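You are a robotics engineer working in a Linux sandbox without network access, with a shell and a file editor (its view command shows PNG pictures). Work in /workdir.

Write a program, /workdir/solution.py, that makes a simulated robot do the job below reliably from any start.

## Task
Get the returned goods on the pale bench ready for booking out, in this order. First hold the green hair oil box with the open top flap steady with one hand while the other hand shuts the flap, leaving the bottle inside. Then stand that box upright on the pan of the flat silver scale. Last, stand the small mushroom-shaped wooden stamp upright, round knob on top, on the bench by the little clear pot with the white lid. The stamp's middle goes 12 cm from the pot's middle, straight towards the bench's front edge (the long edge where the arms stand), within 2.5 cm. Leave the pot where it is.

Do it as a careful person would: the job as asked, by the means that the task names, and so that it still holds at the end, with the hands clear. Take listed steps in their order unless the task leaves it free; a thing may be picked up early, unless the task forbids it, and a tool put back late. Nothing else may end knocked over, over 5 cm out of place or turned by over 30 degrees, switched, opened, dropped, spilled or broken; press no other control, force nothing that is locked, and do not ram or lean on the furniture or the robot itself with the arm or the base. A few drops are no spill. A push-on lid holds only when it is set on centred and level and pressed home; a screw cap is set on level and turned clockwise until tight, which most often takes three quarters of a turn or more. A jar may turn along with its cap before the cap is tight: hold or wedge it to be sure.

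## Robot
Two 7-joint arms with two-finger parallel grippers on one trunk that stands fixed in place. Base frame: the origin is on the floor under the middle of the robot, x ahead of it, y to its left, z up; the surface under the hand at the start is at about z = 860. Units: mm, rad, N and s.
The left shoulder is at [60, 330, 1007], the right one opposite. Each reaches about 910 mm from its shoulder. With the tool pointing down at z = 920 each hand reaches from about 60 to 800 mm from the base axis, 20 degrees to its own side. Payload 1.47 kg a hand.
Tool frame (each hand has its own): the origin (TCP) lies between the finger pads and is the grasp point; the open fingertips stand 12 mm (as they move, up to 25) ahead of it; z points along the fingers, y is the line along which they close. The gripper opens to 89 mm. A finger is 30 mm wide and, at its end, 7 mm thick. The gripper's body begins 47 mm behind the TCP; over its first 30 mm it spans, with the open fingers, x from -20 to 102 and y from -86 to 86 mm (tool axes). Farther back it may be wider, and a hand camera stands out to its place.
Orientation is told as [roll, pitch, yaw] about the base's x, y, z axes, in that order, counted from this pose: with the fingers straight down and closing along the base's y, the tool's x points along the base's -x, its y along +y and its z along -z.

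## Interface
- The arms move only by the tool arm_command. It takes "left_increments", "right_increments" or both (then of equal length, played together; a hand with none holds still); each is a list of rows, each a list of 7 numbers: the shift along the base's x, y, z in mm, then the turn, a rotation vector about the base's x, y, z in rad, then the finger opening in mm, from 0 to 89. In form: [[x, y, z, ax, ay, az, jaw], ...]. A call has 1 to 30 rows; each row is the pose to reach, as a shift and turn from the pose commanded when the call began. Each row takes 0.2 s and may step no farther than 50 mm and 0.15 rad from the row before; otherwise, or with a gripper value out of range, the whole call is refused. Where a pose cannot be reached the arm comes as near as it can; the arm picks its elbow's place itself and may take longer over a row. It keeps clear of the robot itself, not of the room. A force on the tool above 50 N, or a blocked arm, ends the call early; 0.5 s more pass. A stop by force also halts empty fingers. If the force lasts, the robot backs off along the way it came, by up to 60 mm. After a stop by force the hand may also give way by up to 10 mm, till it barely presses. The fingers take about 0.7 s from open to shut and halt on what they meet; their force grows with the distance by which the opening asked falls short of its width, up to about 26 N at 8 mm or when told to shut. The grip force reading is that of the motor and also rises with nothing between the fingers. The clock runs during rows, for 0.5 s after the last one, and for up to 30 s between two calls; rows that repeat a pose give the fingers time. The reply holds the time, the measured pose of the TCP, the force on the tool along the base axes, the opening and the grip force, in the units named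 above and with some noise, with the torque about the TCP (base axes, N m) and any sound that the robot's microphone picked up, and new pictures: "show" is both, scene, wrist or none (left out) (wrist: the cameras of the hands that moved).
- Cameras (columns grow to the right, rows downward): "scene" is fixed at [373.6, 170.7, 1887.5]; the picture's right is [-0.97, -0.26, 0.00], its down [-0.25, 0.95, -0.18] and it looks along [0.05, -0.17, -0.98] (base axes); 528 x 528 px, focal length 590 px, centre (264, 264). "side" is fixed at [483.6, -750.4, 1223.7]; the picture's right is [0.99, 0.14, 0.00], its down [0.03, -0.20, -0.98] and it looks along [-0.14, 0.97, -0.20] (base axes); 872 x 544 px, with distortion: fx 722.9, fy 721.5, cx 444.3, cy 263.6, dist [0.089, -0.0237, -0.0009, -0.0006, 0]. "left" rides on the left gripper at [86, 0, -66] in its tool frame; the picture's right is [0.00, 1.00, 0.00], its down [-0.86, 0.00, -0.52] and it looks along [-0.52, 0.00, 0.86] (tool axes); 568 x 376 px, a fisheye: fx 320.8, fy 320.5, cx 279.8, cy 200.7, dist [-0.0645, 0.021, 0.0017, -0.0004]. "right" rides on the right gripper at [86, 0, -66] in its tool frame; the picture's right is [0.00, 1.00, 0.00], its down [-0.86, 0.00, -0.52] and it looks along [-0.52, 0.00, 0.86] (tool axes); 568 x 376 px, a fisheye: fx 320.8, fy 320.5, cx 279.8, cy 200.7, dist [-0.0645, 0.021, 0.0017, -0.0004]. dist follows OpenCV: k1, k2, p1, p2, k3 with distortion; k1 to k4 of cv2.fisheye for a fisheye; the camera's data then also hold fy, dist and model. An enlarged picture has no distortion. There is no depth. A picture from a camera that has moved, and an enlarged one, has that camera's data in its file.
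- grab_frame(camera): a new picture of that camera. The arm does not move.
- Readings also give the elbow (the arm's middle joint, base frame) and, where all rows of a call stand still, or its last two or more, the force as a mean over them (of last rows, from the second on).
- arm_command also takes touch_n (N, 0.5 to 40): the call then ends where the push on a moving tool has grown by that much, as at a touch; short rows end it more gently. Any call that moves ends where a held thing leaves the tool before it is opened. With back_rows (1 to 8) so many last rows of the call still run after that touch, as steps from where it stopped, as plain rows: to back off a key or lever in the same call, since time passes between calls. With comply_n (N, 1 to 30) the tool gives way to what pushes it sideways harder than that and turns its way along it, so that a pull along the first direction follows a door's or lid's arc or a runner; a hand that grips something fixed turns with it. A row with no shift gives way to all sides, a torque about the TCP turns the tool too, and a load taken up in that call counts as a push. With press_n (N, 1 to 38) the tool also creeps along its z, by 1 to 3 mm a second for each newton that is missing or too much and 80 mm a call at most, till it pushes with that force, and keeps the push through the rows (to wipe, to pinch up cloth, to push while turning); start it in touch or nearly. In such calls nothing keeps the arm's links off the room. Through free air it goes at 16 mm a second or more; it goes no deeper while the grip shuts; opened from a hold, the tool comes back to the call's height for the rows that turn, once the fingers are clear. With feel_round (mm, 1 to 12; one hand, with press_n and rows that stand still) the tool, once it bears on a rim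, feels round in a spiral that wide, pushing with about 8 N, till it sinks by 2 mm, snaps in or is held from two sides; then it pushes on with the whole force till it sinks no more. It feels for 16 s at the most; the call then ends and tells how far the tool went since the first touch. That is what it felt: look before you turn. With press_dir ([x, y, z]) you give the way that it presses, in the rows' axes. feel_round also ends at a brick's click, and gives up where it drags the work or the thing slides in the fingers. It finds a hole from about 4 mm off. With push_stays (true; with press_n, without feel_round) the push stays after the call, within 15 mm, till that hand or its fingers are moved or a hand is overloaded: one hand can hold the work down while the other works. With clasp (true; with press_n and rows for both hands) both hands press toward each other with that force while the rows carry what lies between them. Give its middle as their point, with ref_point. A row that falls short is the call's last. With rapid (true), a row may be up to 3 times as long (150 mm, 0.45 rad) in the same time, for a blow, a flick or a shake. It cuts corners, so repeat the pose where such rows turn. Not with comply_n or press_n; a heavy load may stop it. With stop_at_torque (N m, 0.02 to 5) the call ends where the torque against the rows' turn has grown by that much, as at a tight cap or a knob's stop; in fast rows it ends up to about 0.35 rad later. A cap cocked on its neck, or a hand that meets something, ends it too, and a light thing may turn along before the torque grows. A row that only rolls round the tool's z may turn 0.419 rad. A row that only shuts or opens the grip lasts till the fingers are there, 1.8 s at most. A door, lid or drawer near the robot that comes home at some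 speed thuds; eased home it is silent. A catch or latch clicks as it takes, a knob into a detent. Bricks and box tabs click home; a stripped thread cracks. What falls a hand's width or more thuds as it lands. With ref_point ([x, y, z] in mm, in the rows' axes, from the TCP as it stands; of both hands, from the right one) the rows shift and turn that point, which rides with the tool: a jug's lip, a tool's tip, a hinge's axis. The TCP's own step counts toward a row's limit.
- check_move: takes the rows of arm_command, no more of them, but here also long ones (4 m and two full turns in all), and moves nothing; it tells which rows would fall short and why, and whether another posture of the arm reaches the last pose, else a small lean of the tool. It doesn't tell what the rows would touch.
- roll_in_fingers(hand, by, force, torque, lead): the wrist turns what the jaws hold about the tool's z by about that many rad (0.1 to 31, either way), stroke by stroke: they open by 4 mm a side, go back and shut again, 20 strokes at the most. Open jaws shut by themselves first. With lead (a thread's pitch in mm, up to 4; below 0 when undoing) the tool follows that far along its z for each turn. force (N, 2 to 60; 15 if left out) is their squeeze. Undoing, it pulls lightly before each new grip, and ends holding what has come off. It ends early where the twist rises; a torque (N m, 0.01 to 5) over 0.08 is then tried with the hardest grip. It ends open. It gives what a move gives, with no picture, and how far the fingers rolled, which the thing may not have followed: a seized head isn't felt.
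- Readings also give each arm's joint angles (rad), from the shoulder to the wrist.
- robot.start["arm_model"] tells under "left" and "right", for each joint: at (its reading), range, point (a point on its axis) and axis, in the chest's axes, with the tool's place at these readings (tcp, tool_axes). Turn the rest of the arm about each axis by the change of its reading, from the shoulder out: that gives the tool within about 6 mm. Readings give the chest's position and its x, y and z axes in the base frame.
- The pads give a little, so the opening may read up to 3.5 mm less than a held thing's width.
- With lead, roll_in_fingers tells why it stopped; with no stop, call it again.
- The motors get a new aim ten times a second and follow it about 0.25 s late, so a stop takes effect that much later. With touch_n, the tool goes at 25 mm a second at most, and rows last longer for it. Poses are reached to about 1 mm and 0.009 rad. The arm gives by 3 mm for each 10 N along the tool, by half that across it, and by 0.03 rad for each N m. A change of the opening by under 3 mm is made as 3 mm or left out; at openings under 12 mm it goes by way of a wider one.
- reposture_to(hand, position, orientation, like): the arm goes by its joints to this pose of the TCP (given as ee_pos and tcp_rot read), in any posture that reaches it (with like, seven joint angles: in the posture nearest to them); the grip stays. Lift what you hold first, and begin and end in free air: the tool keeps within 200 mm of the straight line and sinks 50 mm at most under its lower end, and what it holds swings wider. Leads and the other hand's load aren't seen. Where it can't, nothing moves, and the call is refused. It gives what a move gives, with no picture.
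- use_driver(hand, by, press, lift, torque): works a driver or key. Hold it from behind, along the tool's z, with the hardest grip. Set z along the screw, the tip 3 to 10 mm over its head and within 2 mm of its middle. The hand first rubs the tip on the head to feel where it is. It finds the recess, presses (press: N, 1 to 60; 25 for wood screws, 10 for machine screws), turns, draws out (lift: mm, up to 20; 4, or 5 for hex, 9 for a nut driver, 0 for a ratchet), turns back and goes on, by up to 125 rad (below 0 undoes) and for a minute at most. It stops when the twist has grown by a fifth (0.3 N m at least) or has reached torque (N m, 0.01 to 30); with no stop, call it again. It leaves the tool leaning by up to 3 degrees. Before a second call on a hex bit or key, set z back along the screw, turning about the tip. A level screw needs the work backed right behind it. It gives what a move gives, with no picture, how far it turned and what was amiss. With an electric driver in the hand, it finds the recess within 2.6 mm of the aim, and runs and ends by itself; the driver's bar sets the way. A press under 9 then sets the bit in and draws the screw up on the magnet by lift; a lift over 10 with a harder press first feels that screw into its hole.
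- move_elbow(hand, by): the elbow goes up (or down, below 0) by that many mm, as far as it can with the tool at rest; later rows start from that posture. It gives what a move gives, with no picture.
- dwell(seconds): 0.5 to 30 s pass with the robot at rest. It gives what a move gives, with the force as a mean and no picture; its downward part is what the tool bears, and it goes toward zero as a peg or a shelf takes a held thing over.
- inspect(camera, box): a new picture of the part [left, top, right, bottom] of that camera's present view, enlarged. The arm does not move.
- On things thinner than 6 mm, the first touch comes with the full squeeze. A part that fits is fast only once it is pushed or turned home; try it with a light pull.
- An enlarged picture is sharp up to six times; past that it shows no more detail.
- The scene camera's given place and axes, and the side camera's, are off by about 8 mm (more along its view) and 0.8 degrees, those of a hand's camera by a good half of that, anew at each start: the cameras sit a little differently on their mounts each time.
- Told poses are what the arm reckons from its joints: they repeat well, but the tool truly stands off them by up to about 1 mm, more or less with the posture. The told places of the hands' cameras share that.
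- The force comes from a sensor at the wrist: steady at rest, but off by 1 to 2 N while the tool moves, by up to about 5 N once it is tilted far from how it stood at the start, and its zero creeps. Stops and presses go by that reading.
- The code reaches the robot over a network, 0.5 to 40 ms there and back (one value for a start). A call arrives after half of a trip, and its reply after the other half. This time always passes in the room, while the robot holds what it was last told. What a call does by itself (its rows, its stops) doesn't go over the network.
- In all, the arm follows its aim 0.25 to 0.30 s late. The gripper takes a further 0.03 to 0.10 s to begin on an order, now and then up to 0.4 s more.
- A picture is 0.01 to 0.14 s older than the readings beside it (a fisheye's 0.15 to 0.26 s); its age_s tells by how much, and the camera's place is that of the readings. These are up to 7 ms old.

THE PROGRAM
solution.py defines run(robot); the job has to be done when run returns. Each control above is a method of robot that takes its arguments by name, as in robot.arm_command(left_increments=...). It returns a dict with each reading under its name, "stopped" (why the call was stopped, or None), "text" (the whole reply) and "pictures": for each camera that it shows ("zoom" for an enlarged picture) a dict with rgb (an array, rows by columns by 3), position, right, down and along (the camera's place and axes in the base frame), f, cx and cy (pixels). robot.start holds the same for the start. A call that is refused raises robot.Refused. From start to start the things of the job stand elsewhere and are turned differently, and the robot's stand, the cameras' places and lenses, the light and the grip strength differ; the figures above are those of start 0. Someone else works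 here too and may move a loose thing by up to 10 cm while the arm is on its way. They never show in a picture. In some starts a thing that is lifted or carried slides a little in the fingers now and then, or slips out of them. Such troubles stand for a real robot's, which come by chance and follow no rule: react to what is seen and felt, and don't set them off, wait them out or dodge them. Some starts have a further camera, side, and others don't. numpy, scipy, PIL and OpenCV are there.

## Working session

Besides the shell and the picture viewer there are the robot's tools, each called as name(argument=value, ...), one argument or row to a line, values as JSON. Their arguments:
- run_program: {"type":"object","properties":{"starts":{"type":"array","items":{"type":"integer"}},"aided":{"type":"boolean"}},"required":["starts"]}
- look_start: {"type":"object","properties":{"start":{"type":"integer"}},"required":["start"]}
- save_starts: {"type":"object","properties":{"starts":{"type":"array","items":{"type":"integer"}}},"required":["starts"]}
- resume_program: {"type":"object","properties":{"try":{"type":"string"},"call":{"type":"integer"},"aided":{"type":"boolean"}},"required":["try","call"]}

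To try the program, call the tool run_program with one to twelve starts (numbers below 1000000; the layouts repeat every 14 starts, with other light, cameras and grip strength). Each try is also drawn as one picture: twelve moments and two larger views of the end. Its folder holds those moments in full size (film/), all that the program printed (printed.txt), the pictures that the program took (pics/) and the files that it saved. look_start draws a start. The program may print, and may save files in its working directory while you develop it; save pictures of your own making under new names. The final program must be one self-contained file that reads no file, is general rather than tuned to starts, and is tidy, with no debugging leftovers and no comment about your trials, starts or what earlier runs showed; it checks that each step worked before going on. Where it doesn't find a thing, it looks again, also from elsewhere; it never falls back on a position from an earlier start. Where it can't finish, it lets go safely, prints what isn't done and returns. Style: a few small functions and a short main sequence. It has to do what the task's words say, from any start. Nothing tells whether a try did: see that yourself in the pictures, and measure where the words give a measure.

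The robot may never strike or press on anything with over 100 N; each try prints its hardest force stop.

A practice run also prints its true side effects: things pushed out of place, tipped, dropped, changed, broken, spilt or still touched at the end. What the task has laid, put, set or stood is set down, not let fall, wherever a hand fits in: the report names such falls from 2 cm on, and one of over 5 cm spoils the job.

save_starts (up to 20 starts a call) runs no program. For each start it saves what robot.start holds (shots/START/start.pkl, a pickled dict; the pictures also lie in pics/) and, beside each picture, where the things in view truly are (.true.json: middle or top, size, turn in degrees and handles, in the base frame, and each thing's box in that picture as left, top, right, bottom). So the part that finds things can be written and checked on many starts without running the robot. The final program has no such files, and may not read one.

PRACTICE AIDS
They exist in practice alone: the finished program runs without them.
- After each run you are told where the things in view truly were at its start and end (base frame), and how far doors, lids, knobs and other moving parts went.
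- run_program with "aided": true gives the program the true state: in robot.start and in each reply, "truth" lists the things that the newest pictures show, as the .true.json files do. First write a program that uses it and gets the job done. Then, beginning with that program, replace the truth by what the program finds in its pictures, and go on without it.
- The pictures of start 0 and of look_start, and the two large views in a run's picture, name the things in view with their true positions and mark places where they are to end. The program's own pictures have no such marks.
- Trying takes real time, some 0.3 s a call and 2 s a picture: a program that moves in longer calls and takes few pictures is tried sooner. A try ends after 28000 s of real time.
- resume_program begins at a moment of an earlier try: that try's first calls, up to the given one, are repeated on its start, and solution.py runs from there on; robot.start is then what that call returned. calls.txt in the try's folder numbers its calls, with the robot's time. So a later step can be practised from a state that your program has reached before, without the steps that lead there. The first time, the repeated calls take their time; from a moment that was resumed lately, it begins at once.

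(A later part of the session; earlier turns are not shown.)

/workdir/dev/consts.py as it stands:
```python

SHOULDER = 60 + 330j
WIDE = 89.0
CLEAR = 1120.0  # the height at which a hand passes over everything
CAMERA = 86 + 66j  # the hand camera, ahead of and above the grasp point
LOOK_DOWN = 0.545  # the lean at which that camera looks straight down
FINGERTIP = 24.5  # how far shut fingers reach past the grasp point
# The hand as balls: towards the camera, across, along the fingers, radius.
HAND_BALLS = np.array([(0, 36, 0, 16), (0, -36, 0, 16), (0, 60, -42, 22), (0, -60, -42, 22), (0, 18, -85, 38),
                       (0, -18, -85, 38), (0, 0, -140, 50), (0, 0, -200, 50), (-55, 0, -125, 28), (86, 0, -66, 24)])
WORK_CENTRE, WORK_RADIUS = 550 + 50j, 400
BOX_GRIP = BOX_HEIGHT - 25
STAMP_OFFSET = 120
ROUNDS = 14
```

View /workdir/runs/036_start315/film.png

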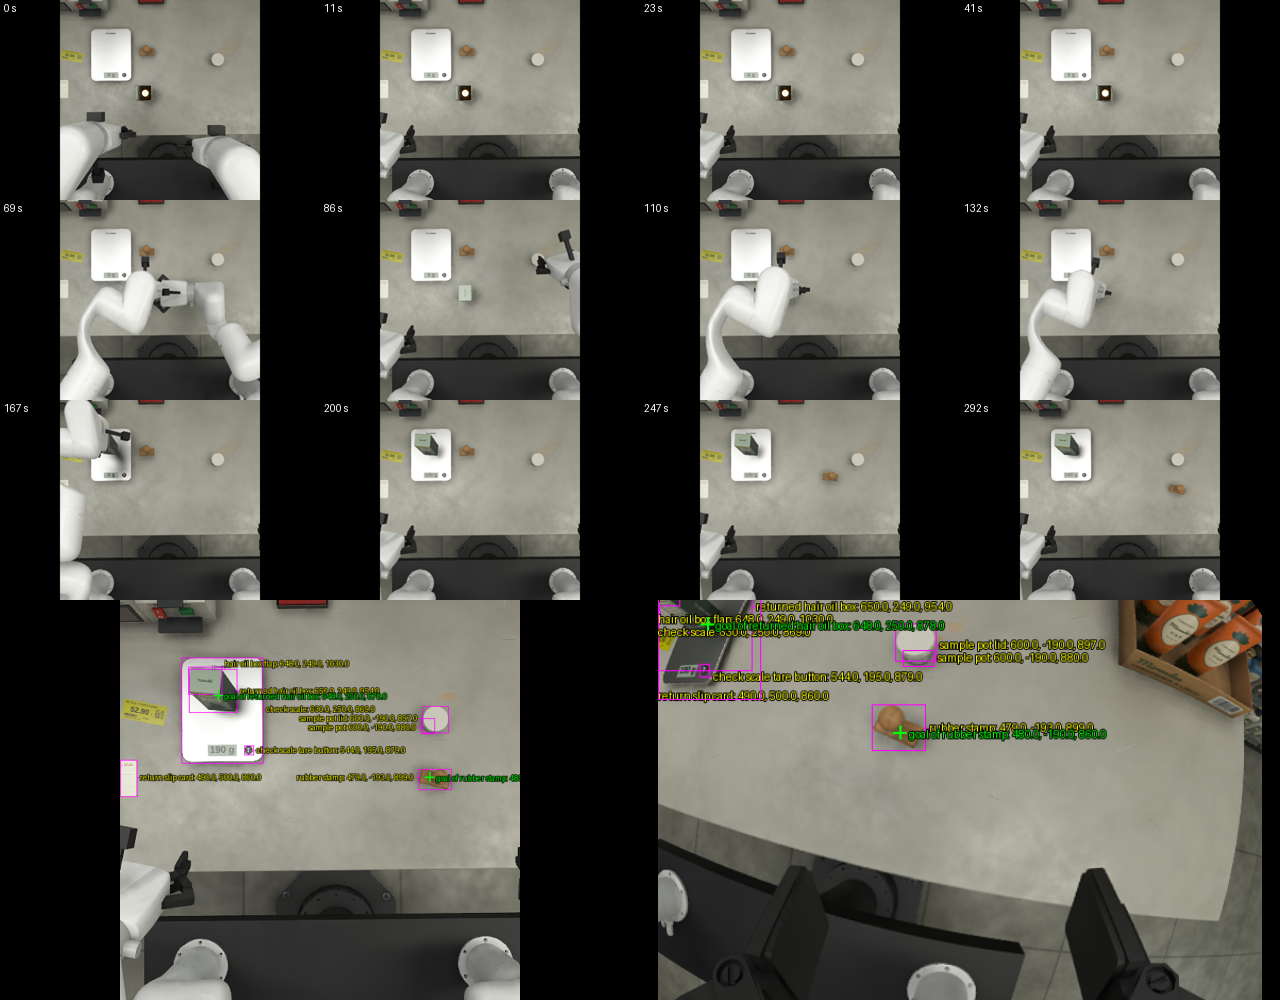

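```bash
cd /workdir && sed -n 282,496p solution.py
```

```text
WIDE = 89.0
CLEAR = 1120.0  # the height at which a hand passes over everything
CAMERA = 86 + 66j  # the hand camera, ahead of and above the grasp point
LOOK_DOWN = 0.545  # the lean at which that camera looks straight down
FINGERTIP = 24.5  # how far shut fingers reach past the grasp point
# The hand as balls: towards the camera, across, along the fingers, radius.
HAND_BALLS = np.array([(0, 36, 0, 16), (0, -36, 0, 16), (0, 60, -42, 22), (0, -60, -42, 22), (0, 18, -85, 38),
                       (0, -18, -85, 38), (0, 0, -140, 50), (0, 0, -200, 50), (-55, 0, -125, 28), (86, 0, -66, 24)])
WORK_CENTRE, WORK_RADIUS = 550 + 50j, 400
BOX_GRIP = BOX_HEIGHT - 25
STAMP_OFFSET = 120
ROUNDS = 14


class Failure(Exception):
    """The job cannot go on."""


def pose(at, z, heading, lean):
    """A hand's pose: its fingers lean forward from straight down towards the heading, with the camera in front."""
    return np.array([at.real, at.imag, z, heading, lean])


def between(start, poses, step, turn):
    """The poses in straight steps no longer than step (mm) and turn (rad)."""
    rows = []
    for end in poses:
        change = end - start
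        count = int(max(np.linalg.norm(change[:3]) / step, np.linalg.norm(change[3:]) / turn)) + 1
        rows += list(np.linspace(start, end, count + 1)[1:])
        start = end
    return rows


def backed(target, distance):
    """The pose this far back along the fingers."""
    heading, lean = target[3:]
    return target - distance * pose(np.sin(lean) * unit(heading), -np.cos(lean), 0, 0)


def way_in(target):
    """Poses that lead from the travelling height towards a pose, along the fingers."""
    far, middle, near = (backed(target, distance) for distance in (200, 120, 60))
    far[2], middle[2], near[2] = CLEAR, min(middle[2], CLEAR), min(near[2], CLEAR)
    return [far, middle, near]


def aligned(angle, near):
    """The angle, or the angle half a turn on, that lies nearest to another."""
    return near + (angle - near + np.pi / 2) % np.pi - np.pi / 2


def attitude(pose):
    return Rotation.from_euler('yz', [pose[4], pose[3] - np.pi])


class Arm:
    """One arm, steered by poses."""

    def __init__(self, robot, name):
        self.robot, self.name, self.reply = robot, name, robot.start
        self.side = 1 if name == 'left' else -1
        self.shoulder = complex(SHOULDER.real, self.side * SHOULDER.imag)
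        self.jaw, self.rest_posture = WIDE, None
        self.take_up_pose(-2.5 * self.side)

    def read(self, reading):
        return self.reply[f'{self.name}_{reading}']

    def take_up_pose(self, rough_heading):
        """Go on from where the hand stands."""
        self.attitude = Rotation.from_euler('xyz', self.read('tcp_rot'))
        ahead = 1j * complex(*self.attitude.apply([0, 1, 0])[:2])
        heading = rough_heading + np.angle(ahead / unit(rough_heading))
        self.pose = np.r_[self.read('ee_pos'), heading, self.read('tcp_rot')[1]]

    @property
    def at(self):
        return complex(*self.pose[:2])

    @property
    def holding(self):
        return bool(self.read('width') > self.jaw + 2)

    def bearing(self, at):
        return np.angle(at - self.shoulder)

    def increments(self, rows):
        back = self.attitude.inv()
        return {f'{self.name}_increments': [
            np.r_[(row - self.pose)[:3], (attitude(row) * back).as_rotvec(), self.jaw].tolist() for row in rows]}

    def reaches(self, *poses):
        return 'short' not in self.robot.check_move(**self.increments(between(self.pose, poses, 500, 1.2)))['text']

    def play(self, rows, **options):
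        """Run the rows; False if something stopped them."""
        for first in range(0, len(rows), 30):
            batch = rows[first:first + 30]
            self.reply = self.robot.arm_command(**self.increments(batch), **options)
            self.pose, self.attitude = batch[-1], attitude(batch[-1])
            if self.reply['stopped'] or np.linalg.norm(self.pose[:3] - self.read('ee_pos')) > 15:
                self.take_up_pose(batch[len(batch) // 2][3])
                return False
        return True

    def move(self, *poses, step=40):
        if not self.play(between(self.pose, poses, step, 0.12)):
            raise Failure(f'the {self.name} arm was stopped on its way')

    def feel(self, *poses, force=3, step=5):
        """Move gently; False if the hand touched something or lost its load first."""
        return self.play(between(self.pose, poses, step, 0.08), touch_n=force)

    def height(self, z):
        return pose(self.at, z, *self.pose[3:])

    def grip(self, opening):
        """Set the fingers; True if something between them keeps them from that opening."""
        self.jaw = opening
        self.play([self.pose])
        return self.holding

    def load(self):
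        """The downward pull on the hand at rest."""
        self.play([self.pose] * 2)
        return -self.read('force')[2]

    def picture(self):
        self.play([self.pose], show='wrist')
        return self.reply['pictures'][self.name]

    def set_down(self):
        """Lower what the hand holds until it rests on something, let go of it and back out."""
        if self.holding:
            self.feel(self.height(max(self.pose[2] - 45, BENCH + 30)), step=2)
        self.release()
        self.rise()

    def release(self):
        """Ease the grip first, so that the opening fingers drag nothing along."""
        self.grip(min(self.read('width') + 4, WIDE))
        self.grip(min(self.jaw + 25, WIDE))

    def rise(self):
        """Back out along the fingers to where the hand clears everything on the bench."""
        if self.pose[2] < CLEAR - 5:
            far, middle, near = way_in(self.pose)
            if not self.reaches(near, middle, far):
                far[3:] = self.bearing(self.at), LOOK_DOWN
            self.move(near, middle, far, step=25)

    def park(self):
        """Go to the arm's resting place, and there undo a flipped wrist or elbow, which would cut its reach."""
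        self.rise()
        self.jaw = WIDE
        home = pose(complex(350, self.side * 290), 1200, -self.side * 0.2, LOOK_DOWN)
        if np.allclose(home, self.pose):
            return
        self.move(home)
        self.rest_posture = self.rest_posture or list(self.read('joint angles'))
        if abs(np.subtract(self.read('joint angles'), self.rest_posture)).max() > 1.5:
            with suppress(self.robot.Refused):
                self.reply = self.robot.reposture_to(hand=self.name, position=self.read('ee_pos'),
                                                     orientation=self.read('tcp_rot'), like=self.rest_posture)
                self.take_up_pose(home[3])

    def hover(self, at, z=CLEAR):
        """Aim the camera at a place, from as nearly straight above as is in reach; False if none is."""
        self.rise()
        self.jaw = WIDE
        heading = self.bearing(at)
        for lean in LOOK_DOWN + np.array([0, 0.15, 0.3, 0.45]):
            camera = CAMERA * unit(lean)
            back = camera.real + (z + camera.imag - BENCH) * np.tan(lean - LOOK_DOWN)
            aim = pose(at - back * unit(heading), z, heading, lean)
            if self.reaches(aim):
                self.move(aim)
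                return True
        return False


def need(**things):
    for name, thing in things.items():
        if not thing:
            raise Failure(f'the {name} was not found')


class Cell:
    """The two arms, and the things as last seen."""

    def __init__(self, robot):
        self.robot = robot
        self.left, self.right = self.arms = Arm(robot, 'left'), Arm(robot, 'right')
        self.edge = self.pot = self.stamp = self.scale = self.box = self.held_box = None
        self.flap_home, self.doubted, self.close_ups = False, np.inf, {}

    def other(self, arm):
        return self.right if arm is self.left else self.left

    def sightings(self, finder):
        """Rough finds of a thing, from one outlook after another."""
        for arm, outlook in ((None, None), (self.left, 600 + 250j), (self.right, 600 - 150j), (self.left, 400 + 50j)):
            self.right.park()
            self.left.park()
            if arm:
                arm.hover(outlook, CLEAR + 80)
            for camera in [arm.name] if arm else ['scene', 'left', 'right']:
                thing = finder(self.robot.grab_frame(camera=camera)['pictures'][camera], WORK_CENTRE, WORK_RADIUS)
                if thing:
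                    yield thing

    def look_at(self, finder, thing, arm, aside):
        """Confirm and measure a thing from above where it is thought to be, or from a little aside."""
        for _ in range(4):
```

```bash
cd /workdir && ls runs/036_start315 && head -c 14000 runs/036_start315/calls.txt | cut -c1-150
```

```text
calls.txt
film
film.png
pics
printed.txt
solution.py
1 5.6 s arm_command
2 11.2 s arm_command
3 11.2 s grab_frame
4 11.3 s grab_frame
5 11.4 s check_move
6 13.2 s arm_command
7 13.9 s arm_command
8 15.9 s arm_command
9 15.9 s grab_frame
10 16.3 s check_move
11 19.2 s arm_command
12 20.0 s arm_command
13 23.3 s arm_command
14 23.4 s grab_frame
15 26.5 s check_move
16 28.6 s arm_command
17 29.3 s arm_command
18 32.6 s arm_command
19 32.6 s grab_frame
20 40.9 s check_move
21 42.9 s arm_command
22 43.6 s arm_command
23 45.0 s check_move
24 45.0 s check_move
25 45.0 s check_move
26 45.0 s check_move
27 45.8 s arm_command
28 49.3 s arm_command
29 50.0 s arm_command
30 52.6 s arm_command
31 53.3 s arm_command
32 54.9 s arm_command
33 55.6 s arm_command
34 58.9 s arm_command
35 60.6 s arm_command
36 62.6 s arm_command
37 69.2 s arm_command
38 73.1 s arm_command
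39 73.1 s check_move
40 74.6 s arm_command
41 75.6 s arm_command
42 76.8 s arm_command
43 76.8 s check_move
44 80.1 s arm_command
45 82.2 s arm_command
46 82.3 s check_move
47 85.6 s arm_command
48 86.3 s arm_command
49 86.4 s check_move
50 88.5 s arm_command
51 89.3 s arm_command
52 92.7 s arm_command
53 92.7 s check_move
54 95.5 s arm_command
55 97.0 s arm_command
56 98.4 s check_move
57 100.3 s arm_command
58 101.1 s arm_command
59 102.5 s check_move
60 104.0 s arm_command
61 104.7 s arm_command
62 107.1 s arm_command
63 107.8 s arm_command
64 109.0 s arm_command
65 109.7 s arm_command
66 111.3 s arm_command
67 112.0 s arm_command
68 113.3 s arm_command
69 118.1 s arm_command
70 119.8 s arm_command
71 121.2 s arm_command
72 121.9 s arm_command
73 122.9 s arm_command
74 124.1 s arm_command
75 125.0 s arm_command
76 126.6 s arm_command
77 127.6 s arm_command
78 129.1 s arm_command
79 130.1 s arm_command
80 131.2 s arm_command
81 132.2 s arm_command
82 134.4 s arm_command
83 135.3 s arm_command
84 136.9 s arm_command
85 137.8 s arm_command
86 139.4 s arm_command
87 140.4 s arm_command
88 141.9 s arm_command
89 142.9 s arm_command
90 144.5 s arm_command
91 145.4 s arm_command
92 149.8 s arm_command
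93 150.8 s arm_command
94 152.3 s arm_command
95 153.3 s arm_command
96 154.8 s arm_command
97 155.8 s arm_command
98 157.4 s arm_command
99 158.3 s arm_command
100 159.9 s arm_command
101 160.8 s arm_command
102 162.4 s arm_command
103 163.4 s arm_command
104 164.9 s arm_command
105 165.9 s arm_command
106 167.4 s arm_command
107 168.4 s arm_command
108 170.9 s arm_command
109 172.2 s arm_command
110 173.2 s arm_command
111 173.2 s check_move
112 175.2 s arm_command
113 178.7 s arm_command
114 178.7 s check_move
115 181.4 s arm_command
116 183.0 s arm_command
117 183.0 s check_move
118 185.2 s arm_command
119 185.9 s arm_command
120 189.0 s arm_command
121 189.0 s check_move
122 191.1 s arm_command
123 191.9 s arm_command
124 192.9 s check_move
125 193.7 s arm_command
126 194.4 s arm_command
127 195.4 s check_move
128 196.6 s arm_command
129 197.4 s arm_command
130 197.5 s check_move
131 199.8 s arm_command
132 202.3 s arm_command
133 203.1 s arm_command
134 204.8 s arm_command
135 205.5 s arm_command
136 206.8 s arm_command
137 207.6 s arm_command
138 210.8 s arm_command
139 212.2 s arm_command
140 218.7 s arm_command
141 221.9 s arm_command
142 222.7 s arm_command
143 223.8 s arm_command
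144 223.8 s check_move
145 226.4 s arm_command
146 226.4 s check_move
147 228.2 s arm_command
148 228.9 s arm_command
149 228.9 s check_move
150 230.3 s arm_command
151 231.1 s arm_command
152 231.2 s check_move
153 232.0 s arm_command
154 232.7 s arm_command
155 234.8 s arm_command
156 234.8 s check_move
157 237.6 s arm_command
158 239.1 s arm_command
159 240.2 s check_move
160 240.9 s arm_command
161 241.7 s arm_command
162 242.8 s check_move
163 244.1 s arm_command
164 244.9 s arm_command
165 245.0 s check_move
166 247.3 s arm_command
167 249.7 s arm_command
168 250.4 s arm_command
169 252.1 s arm_command
170 252.8 s arm_command
171 254.1 s arm_command
172 254.9 s arm_command
173 258.1 s arm_command
174 259.3 s arm_command
175 265.9 s arm_command
176 268.2 s arm_command
177 269.5 s arm_command
178 270.4 s arm_command
179 270.5 s check_move
180 273.2 s arm_command
181 273.2 s check_move
182 275.2 s arm_command
183 275.9 s arm_command
184 276.0 s check_move
185 277.3 s arm_command
186 278.1 s arm_command
187 279.6 s arm_command
188 279.6 s check_move
189 282.3 s arm_command
190 283.9 s arm_command
191 285.1 s check_move
192 285.9 s arm_command
193 286.6 s arm_command
194 287.8 s check_move
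195 289.3 s arm_command
196 290.1 s arm_command
197 292.4 s arm_command
```

```bash
cd /workdir && python3 -c "
from PIL import Image
ims=[Image.open(f'runs/{r}/film.png').crop((0,0,1280,600)) for r in ('035_start309','036_start316','036_start317')]
o=Image.new('RGB',(1280,1800))
for i,m in enumerate(ims): o.paste(m,(0,600*i))
o.save('dev/three_films.png')"; cat dev/shim.py; ls runs/036_start315/pics | tail -30
```

```text
# ---- development shim
import pickle, json
LOG = open('log.txt', 'w')
def log(*a): print(*a, file=LOG, flush=True)
TRUTH = {}
def _note(r):
    for t in r.get('truth', []):
        o = TRUTH.get(t['name'])
        k = lambda t: (t.get('centre', t.get('top')), t.get('yaw'), t.get('tilt'), t.get('now'))
        if o and k(o) != k(t) and t['name'] != 'hair oil flask': log('      *', t['name'], k(t))
        TRUTH[t['name']] = t
_play = Arm.play
def play(s, rows, **kw):
    ok = _play(s, rows, **kw); n = s.reply; h = s.name
    log(h[0], n['clock'], rows[-1].round(2).tolist(), 'j', round(s.jaw), 'at', n[h + '_ee_pos'], 'F', n.get(h + '_mean force', n[h + '_force']), 'w', n[h + '_width'], n[h + '_grasp_force'], kw or '', '' if ok else 'STOP ' + str(n['stopped'])[:90], n.get('heard') or '')
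    _note(n)
    return ok
Arm.play = play
def _wrap(name):
    f = globals()[name]
    def g(pic, centre, radius, **kw):
        t = f(pic, centre, radius, **kw)
        log('   SEE', name, 'r', radius, 'cam', np.round(pic['position']).tolist(), t and ('%.2f' % t.score, round(t.at.real), round(t.at.imag), round(float(np.degrees(np.angle(t.turn)))), t.state, t.floor))
        return t
    globals()[name] = g
for _n in ('find_box', 'find_scale', 'find_pot', 'find_stamp', 'find_edge'): _wrap(_n)
_ajar = find_ajar
def find_ajar(pic, box):
    t = _ajar(pic, box); log('   SEE ajar', t and round(float(np.degrees(np.angle(t.turn)))), bool(t)); return t
def _step(name):
    f = globals()[name]
    def g(cell):
        log('STEP', name); r = f(cell); log('STEP end', name, r); print(name[:5] + ('' if r else '!'), end=' '); return r
    globals()[name] = g
for _n in ('shut_flap', 'weigh_box', 'place_stamp'): _step(_n)
_park = Arm.park
def park(s):
    t = s.reply['clock']; _park(s)
    if s.reply['clock'] != t: log('   PARK', s.name[0], np.round(s.read('joint angles'), 1).tolist())
Arm.park = park
163_right.json
163_right.png
176_right.json
176_right.png
179_right.json
179_right.png
182_right.json
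182_right.png
187_left.json
187_left.png
190_left.json
190_left.png
193_left.json
193_left.png
198_right.json
198_right.png
200_right.json
200_right.png
202_right.json
202_right.png
214_right.json
214_right.png
217_right.json
217_right.png
222_left.json
222_left.png
225_left.json
225_left.png
228_left.json
228_left.png
```

View /workdir/dev/three_films.png

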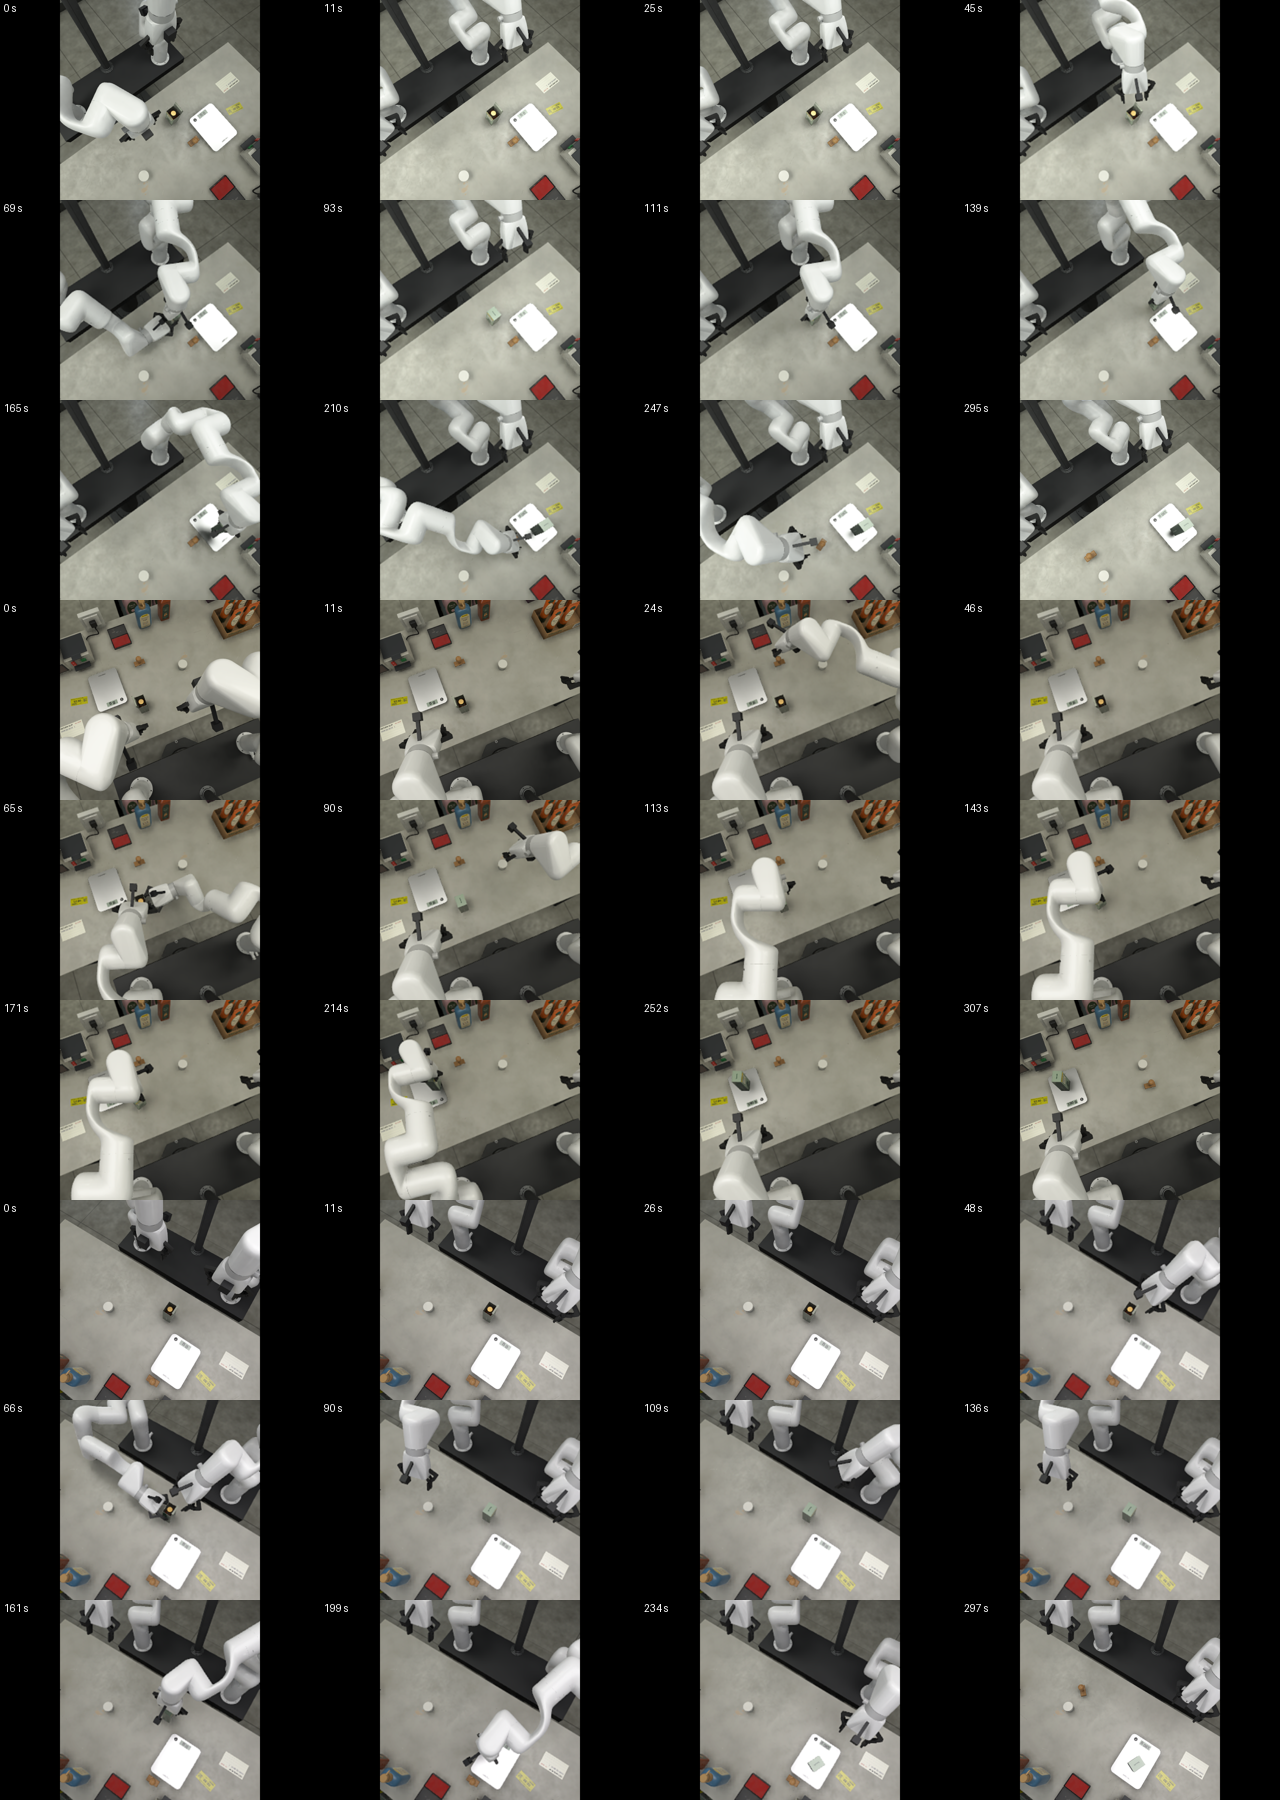

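```bash
cd /workdir && cat build.sh && ./build.sh vision.py consts.py arm.py job.py shim.py && wc -l solution.py
```

```text
#!/bin/bash
cd /workdir/dev && cat "$@" > ../solution.py
861 solution.py
```

run_program(
  starts=[309,315,316,317],
  aided=true,
)

```text
start 309: the program ran to its end; ended at 299 s after 199 calls; force stops 0; side effects: none; picture: runs/037_start309/film.png
truly, at the start (base frame, mm): returned hair oil box middle [460.0, 100.0, 936.0], turned 0.0 degrees; hair oil box flap middle [460.0, 126.0, 1037.0], turned to 100.0 degrees (shut 0.0, open 160.0); check scale pan top [648.0, 250.0, 878.0], turned -90.0 degrees; rubber stamp middle [625.0, 116.0, 899.0], turned -90.0 degrees; bench front strip top [420.0, -50.0, 860.0], turned -90.0 degrees; hair oil flask middle [460.0, 100.0, 933.0], turned 0.0 degrees; sample pot lid middle [600.0, -190.0, 897.0], turned -90.0 degrees; sample pot middle [600.0, -190.0, 880.0], turned -90.0 degrees; check scale tare button middle [544.0, 195.0, 879.0], slid to -0.0 (shut 0.0, open 2.0)
truly, at the end (base frame, mm): returned hair oil box middle [653.0, 251.0, 954.0], turned -97.0 degrees; hair oil box flap middle [651.0, 251.0, 1030.0], turned to -0.0 degrees (shut 0.0, open 160.0); check scale pan top [648.0, 250.0, 878.0], turned -90.0 degrees; rubber stamp middle [479.0, -192.0, 899.0], turned -108.0 degrees; bench front strip top [420.0, -50.0, 860.0], turned -90.0 degrees; check scale tare button middle [544.0, 195.0, 879.0], slid to -0.0 (shut 0.0, open 2.0); hair oil flask middle [653.0, 252.0, 951.0], turned -97.0 degrees; sample pot lid middle [600.0, -190.0, 897.0], turned -90.0 degrees; sample pot middle [600.0, -190.0, 880.0], turned -90.0 degrees; return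 slip card middle [490.0, 500.0, 860.0], turned -90.0 degrees; check scale middle [630.0, 250.0, 869.0], turned -90.0 degrees
truly, parts that move: hair oil box flap turns from 0 (shut) to 160 (open) degrees: 100 at the start, -0 to 100 on the way, -0 at the end; check scale tare button slides from 0 (shut) to 2 (open) mm: -0 at the start, -0 to -0 on the way, -0 at the end; slate blue tester bottle pump slides from 0 (shut) to 8 (open) mm: -0 at the start, -0 to -0 on the way, -0 at the end; copper brown shampoo bottle pump slides from 0 (shut) to 8 (open) mm: -0 at the start, -0 to -0 on the way, -0 at the end; green print key slides from 0 (shut) to 4 (open) mm: -0 at the start, -0 to -0 on the way, -0 at the end; ticket station power switch turns from -8 (shut) to 8 (open) degrees: 8 at the start, 8 to 8 on the way, 8 at the end; ticket roll lid turns from 0 (shut) to 105 (open) degrees: -0 at the start, -0 to -0 on the way, -0 at the end; spray bottle trigger turns from 0 (shut) to 20 (open) degrees: -0 at the start, -0 to -0 on the way, -0 at the end
shut_ weigh! weigh place Done.

start 315: the program ran to its end; ended at 289 s after 197 calls; force stops 0; side effects: none; picture: runs/037_start315/film.png
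truly, at the start (base frame, mm): returned hair oil box middle [460.0, 100.0, 936.0], turned 0.0 degrees; hair oil box flap middle [460.0, 126.0, 1037.0], turned to 100.0 degrees (shut 0.0, open 160.0); check scale pan top [648.0, 250.0, 878.0], turned -90.0 degrees; rubber stamp middle [642.0, 100.0, 899.0], turned -90.0 degrees; bench front strip top [420.0, -50.0, 860.0], turned -90.0 degrees; hair oil flask middle [460.0, 100.0, 933.0], turned 0.0 degrees; check scale tare button middle [544.0, 195.0, 879.0], slid to -0.0 (shut 0.0, open 2.0)
truly, at the end (base frame, mm): returned hair oil box middle [650.0, 248.0, 954.0], turned -96.0 degrees; hair oil box flap middle [648.0, 248.0, 1030.0], turned to -0.0 degrees (shut 0.0, open 160.0); check scale pan top [648.0, 250.0, 878.0], turned -90.0 degrees; rubber stamp middle [479.0, -192.0, 899.0], turned -117.0 degrees; bench front strip top [420.0, -50.0, 860.0], turned -90.0 degrees; check scale tare button middle [544.0, 195.0, 879.0], slid to -0.0 (shut 0.0, open 2.0); hair oil flask middle [650.0, 248.0, 951.0], turned -96.0 degrees; sample pot lid middle [600.0, -190.0, 897.0], turned -90.0 degrees; sample pot middle [600.0, -190.0, 880.0], turned -90.0 degrees; return slip card middle [490.0, 500.0, 860.0], turned -90.0 degrees; check scale middle [630.0, 250.0, 869.0], turned -90.0 degrees
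truly, parts that move: hair oil box flap turns from 0 (shut) to 160 (open) degrees: 100 at the start, -0 to 100 on the way, -0 at the end; check scale tare button slides from 0 (shut) to 2 (open) mm: -0 at the start, -0 to -0 on the way, -0 at the end; copper brown shampoo bottle pump slides from 0 (shut) to 8 (open) mm: -0 at the start, -0 to -0 on the way, -0 at the end; slate blue tester bottle pump slides from 0 (shut) to 8 (open) mm: -0 at the start, -0 to -0 on the way, -0 at the end; green print key slides from 0 (shut) to 4 (open) mm: -0 at the start, -0 to -0 on the way, -0 at the end; ticket station power switch turns from -8 (shut) to 8 (open) degrees: 8 at the start, 8 to 8 on the way, 8 at the end; ticket roll lid turns from 0 (shut) to 105 (open) degrees: -0 at the start, -0 to -0 on the way, -0 at the end; spray bottle trigger turns from 0 (shut) to 20 (open) degrees: -0 at the start, -0 to -0 on the way, -0 at the end
shut_ weigh place! place Done.

start 316: the program ran to its end; ended at 352 s after 232 calls; force stops 0; side effects: none; picture: runs/037_start316/film.png
truly, at the start (base frame, mm): returned hair oil box middle [460.0, 150.0, 936.0], turned 0.0 degrees; hair oil box flap middle [460.0, 176.0, 1037.0], turned to 100.0 degrees (shut 0.0, open 160.0); check scale pan top [648.0, 300.0, 878.0], turned -90.0 degrees; rubber stamp middle [712.0, 79.0, 899.0], turned -90.0 degrees; bench front strip top [420.0, 0.0, 860.0], turned -90.0 degrees; hair oil flask middle [460.0, 150.0, 933.0], turned 0.0 degrees; check scale tare button middle [544.0, 245.0, 879.0], slid to -0.0 (shut 0.0, open 2.0)
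truly, at the end (base frame, mm): returned hair oil box middle [650.0, 301.0, 954.0], turned -23.0 degrees; hair oil box flap middle [649.0, 300.0, 1030.0], turned to -0.0 degrees (shut 0.0, open 160.0); check scale pan top [648.0, 300.0, 878.0], turned -90.0 degrees; rubber stamp middle [479.0, -135.0, 899.0], turned -97.0 degrees; bench front strip top [420.0, 0.0, 860.0], turned -90.0 degrees; check scale tare button middle [544.0, 245.0, 879.0], slid to -0.0 (shut 0.0, open 2.0); hair oil flask middle [650.0, 301.0, 951.0], turned -21.0 degrees; sample pot lid middle [600.0, -140.0, 897.0], turned -90.0 degrees; check scale middle [630.0, 300.0, 869.0], turned -90.0 degrees; sample pot middle [600.0, -140.0, 880.0], turned -90.0 degrees; return slip card middle [490.0, 550.0, 860.0], turned -90.0 degrees
truly, parts that move: hair oil box flap turns from 0 (shut) to 160 (open) degrees: 100 at the start, -0 to 100 on the way, -0 at the end; check scale tare button slides from 0 (shut) to 2 (open) mm: -0 at the start, -0 to -0 on the way, -0 at the end; slate blue tester bottle pump slides from 0 (shut) to 8 (open) mm: -0 at the start, -0 to -0 on the way, -0 at the end; copper brown shampoo bottle pump slides from 0 (shut) to 8 (open) mm: -0 at the start, -0 to -0 on the way, -0 at the end; green print key slides from 0 (shut) to 4 (open) mm: -0 at the start, -0 to -0 on the way, -0 at the end; ticket station power switch turns from -8 (shut) to 8 (open) degrees: 8 at the start, 8 to 8 on the way, 8 at the end; ticket roll lid turns from 0 (shut) to 105 (open) degrees: -0 at the start, -0 to -0 on the way, -0 at the end
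shut_ weigh! weigh! weigh place Done.

start 317: the program ran to its end; ended at 253 s after 166 calls; force stops 0; side effects: none; picture: runs/037_start317/film.png
truly, at the start (base frame, mm): returned hair oil box middle [410.0, 100.0, 936.0], turned 0.0 degrees; hair oil box flap middle [410.0, 126.0, 1037.0], turned to 100.0 degrees (shut 0.0, open 160.0); check scale pan top [598.0, 250.0, 878.0], turned -90.0 degrees; rubber stamp middle [720.0, 208.0, 899.0], turned -90.0 degrees; bench front strip top [370.0, -50.0, 860.0], turned -90.0 degrees; hair oil flask middle [410.0, 100.0, 933.0], turned 0.0 degrees; check scale tare button middle [494.0, 195.0, 879.0], slid to -0.0 (shut 0.0, open 2.0); sample pot lid middle [550.0, -190.0, 897.0], turned -90.0 degrees
truly, at the end (base frame, mm): returned hair oil box middle [597.0, 253.0, 954.0], turned -23.0 degrees; hair oil box flap middle [597.0, 251.0, 1030.0], turned to -0.0 degrees (shut 0.0, open 160.0); check scale pan top [598.0, 250.0, 878.0], turned -90.0 degrees; rubber stamp middle [423.0, -183.0, 899.0], turned -142.0 degrees; bench front strip top [370.0, -50.0, 860.0], turned -90.0 degrees; hair oil flask middle [597.0, 254.0, 951.0], turned -24.0 degrees; check scale tare button middle [494.0, 195.0, 879.0], slid to -0.0 (shut 0.0, open 2.0); sample pot lid middle [550.0, -190.0, 897.0], turned -90.0 degrees; sample pot middle [550.0, -190.0, 880.0], turned -90.0 degrees; check scale middle [580.0, 250.0, 869.0], turned -90.0 degrees; return slip card middle [440.0, 500.0, 860.0], turned -90.0 degrees; old yellow offer ticket middle [580.0, 420.0, 860.0], turned -102.0 degrees
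truly, parts that move: hair oil box flap turns from 0 (shut) to 160 (open) degrees: 100 at the start, -0 to 100 on the way, -0 at the end; check scale tare button slides from 0 (shut) to 2 (open) mm: -0 at the start, -0 to -0 on the way, -0 at the end; copper brown shampoo bottle pump slides from 0 (shut) to 8 (open) mm: -0 at the start, -0 to -0 on the way, -0 at the end; slate blue tester bottle pump slides from 0 (shut) to 8 (open) mm: -0 at the start, -0 to -0 on the way, -0 at the end; green print key slides from 0 (shut) to 4 (open) mm: -0 at the start, -0 to -0 on the way, -0 at the end; ticket roll lid turns from 0 (shut) to 105 (open) degrees: -0 at the start, -0 to -0 on the way, -0 at the end; ticket station power switch turns from -8 (shut) to 8 (open) degrees: 8 at the start, 8 to 8 on the way, 8 at the end
shut_ weigh place Done.
```

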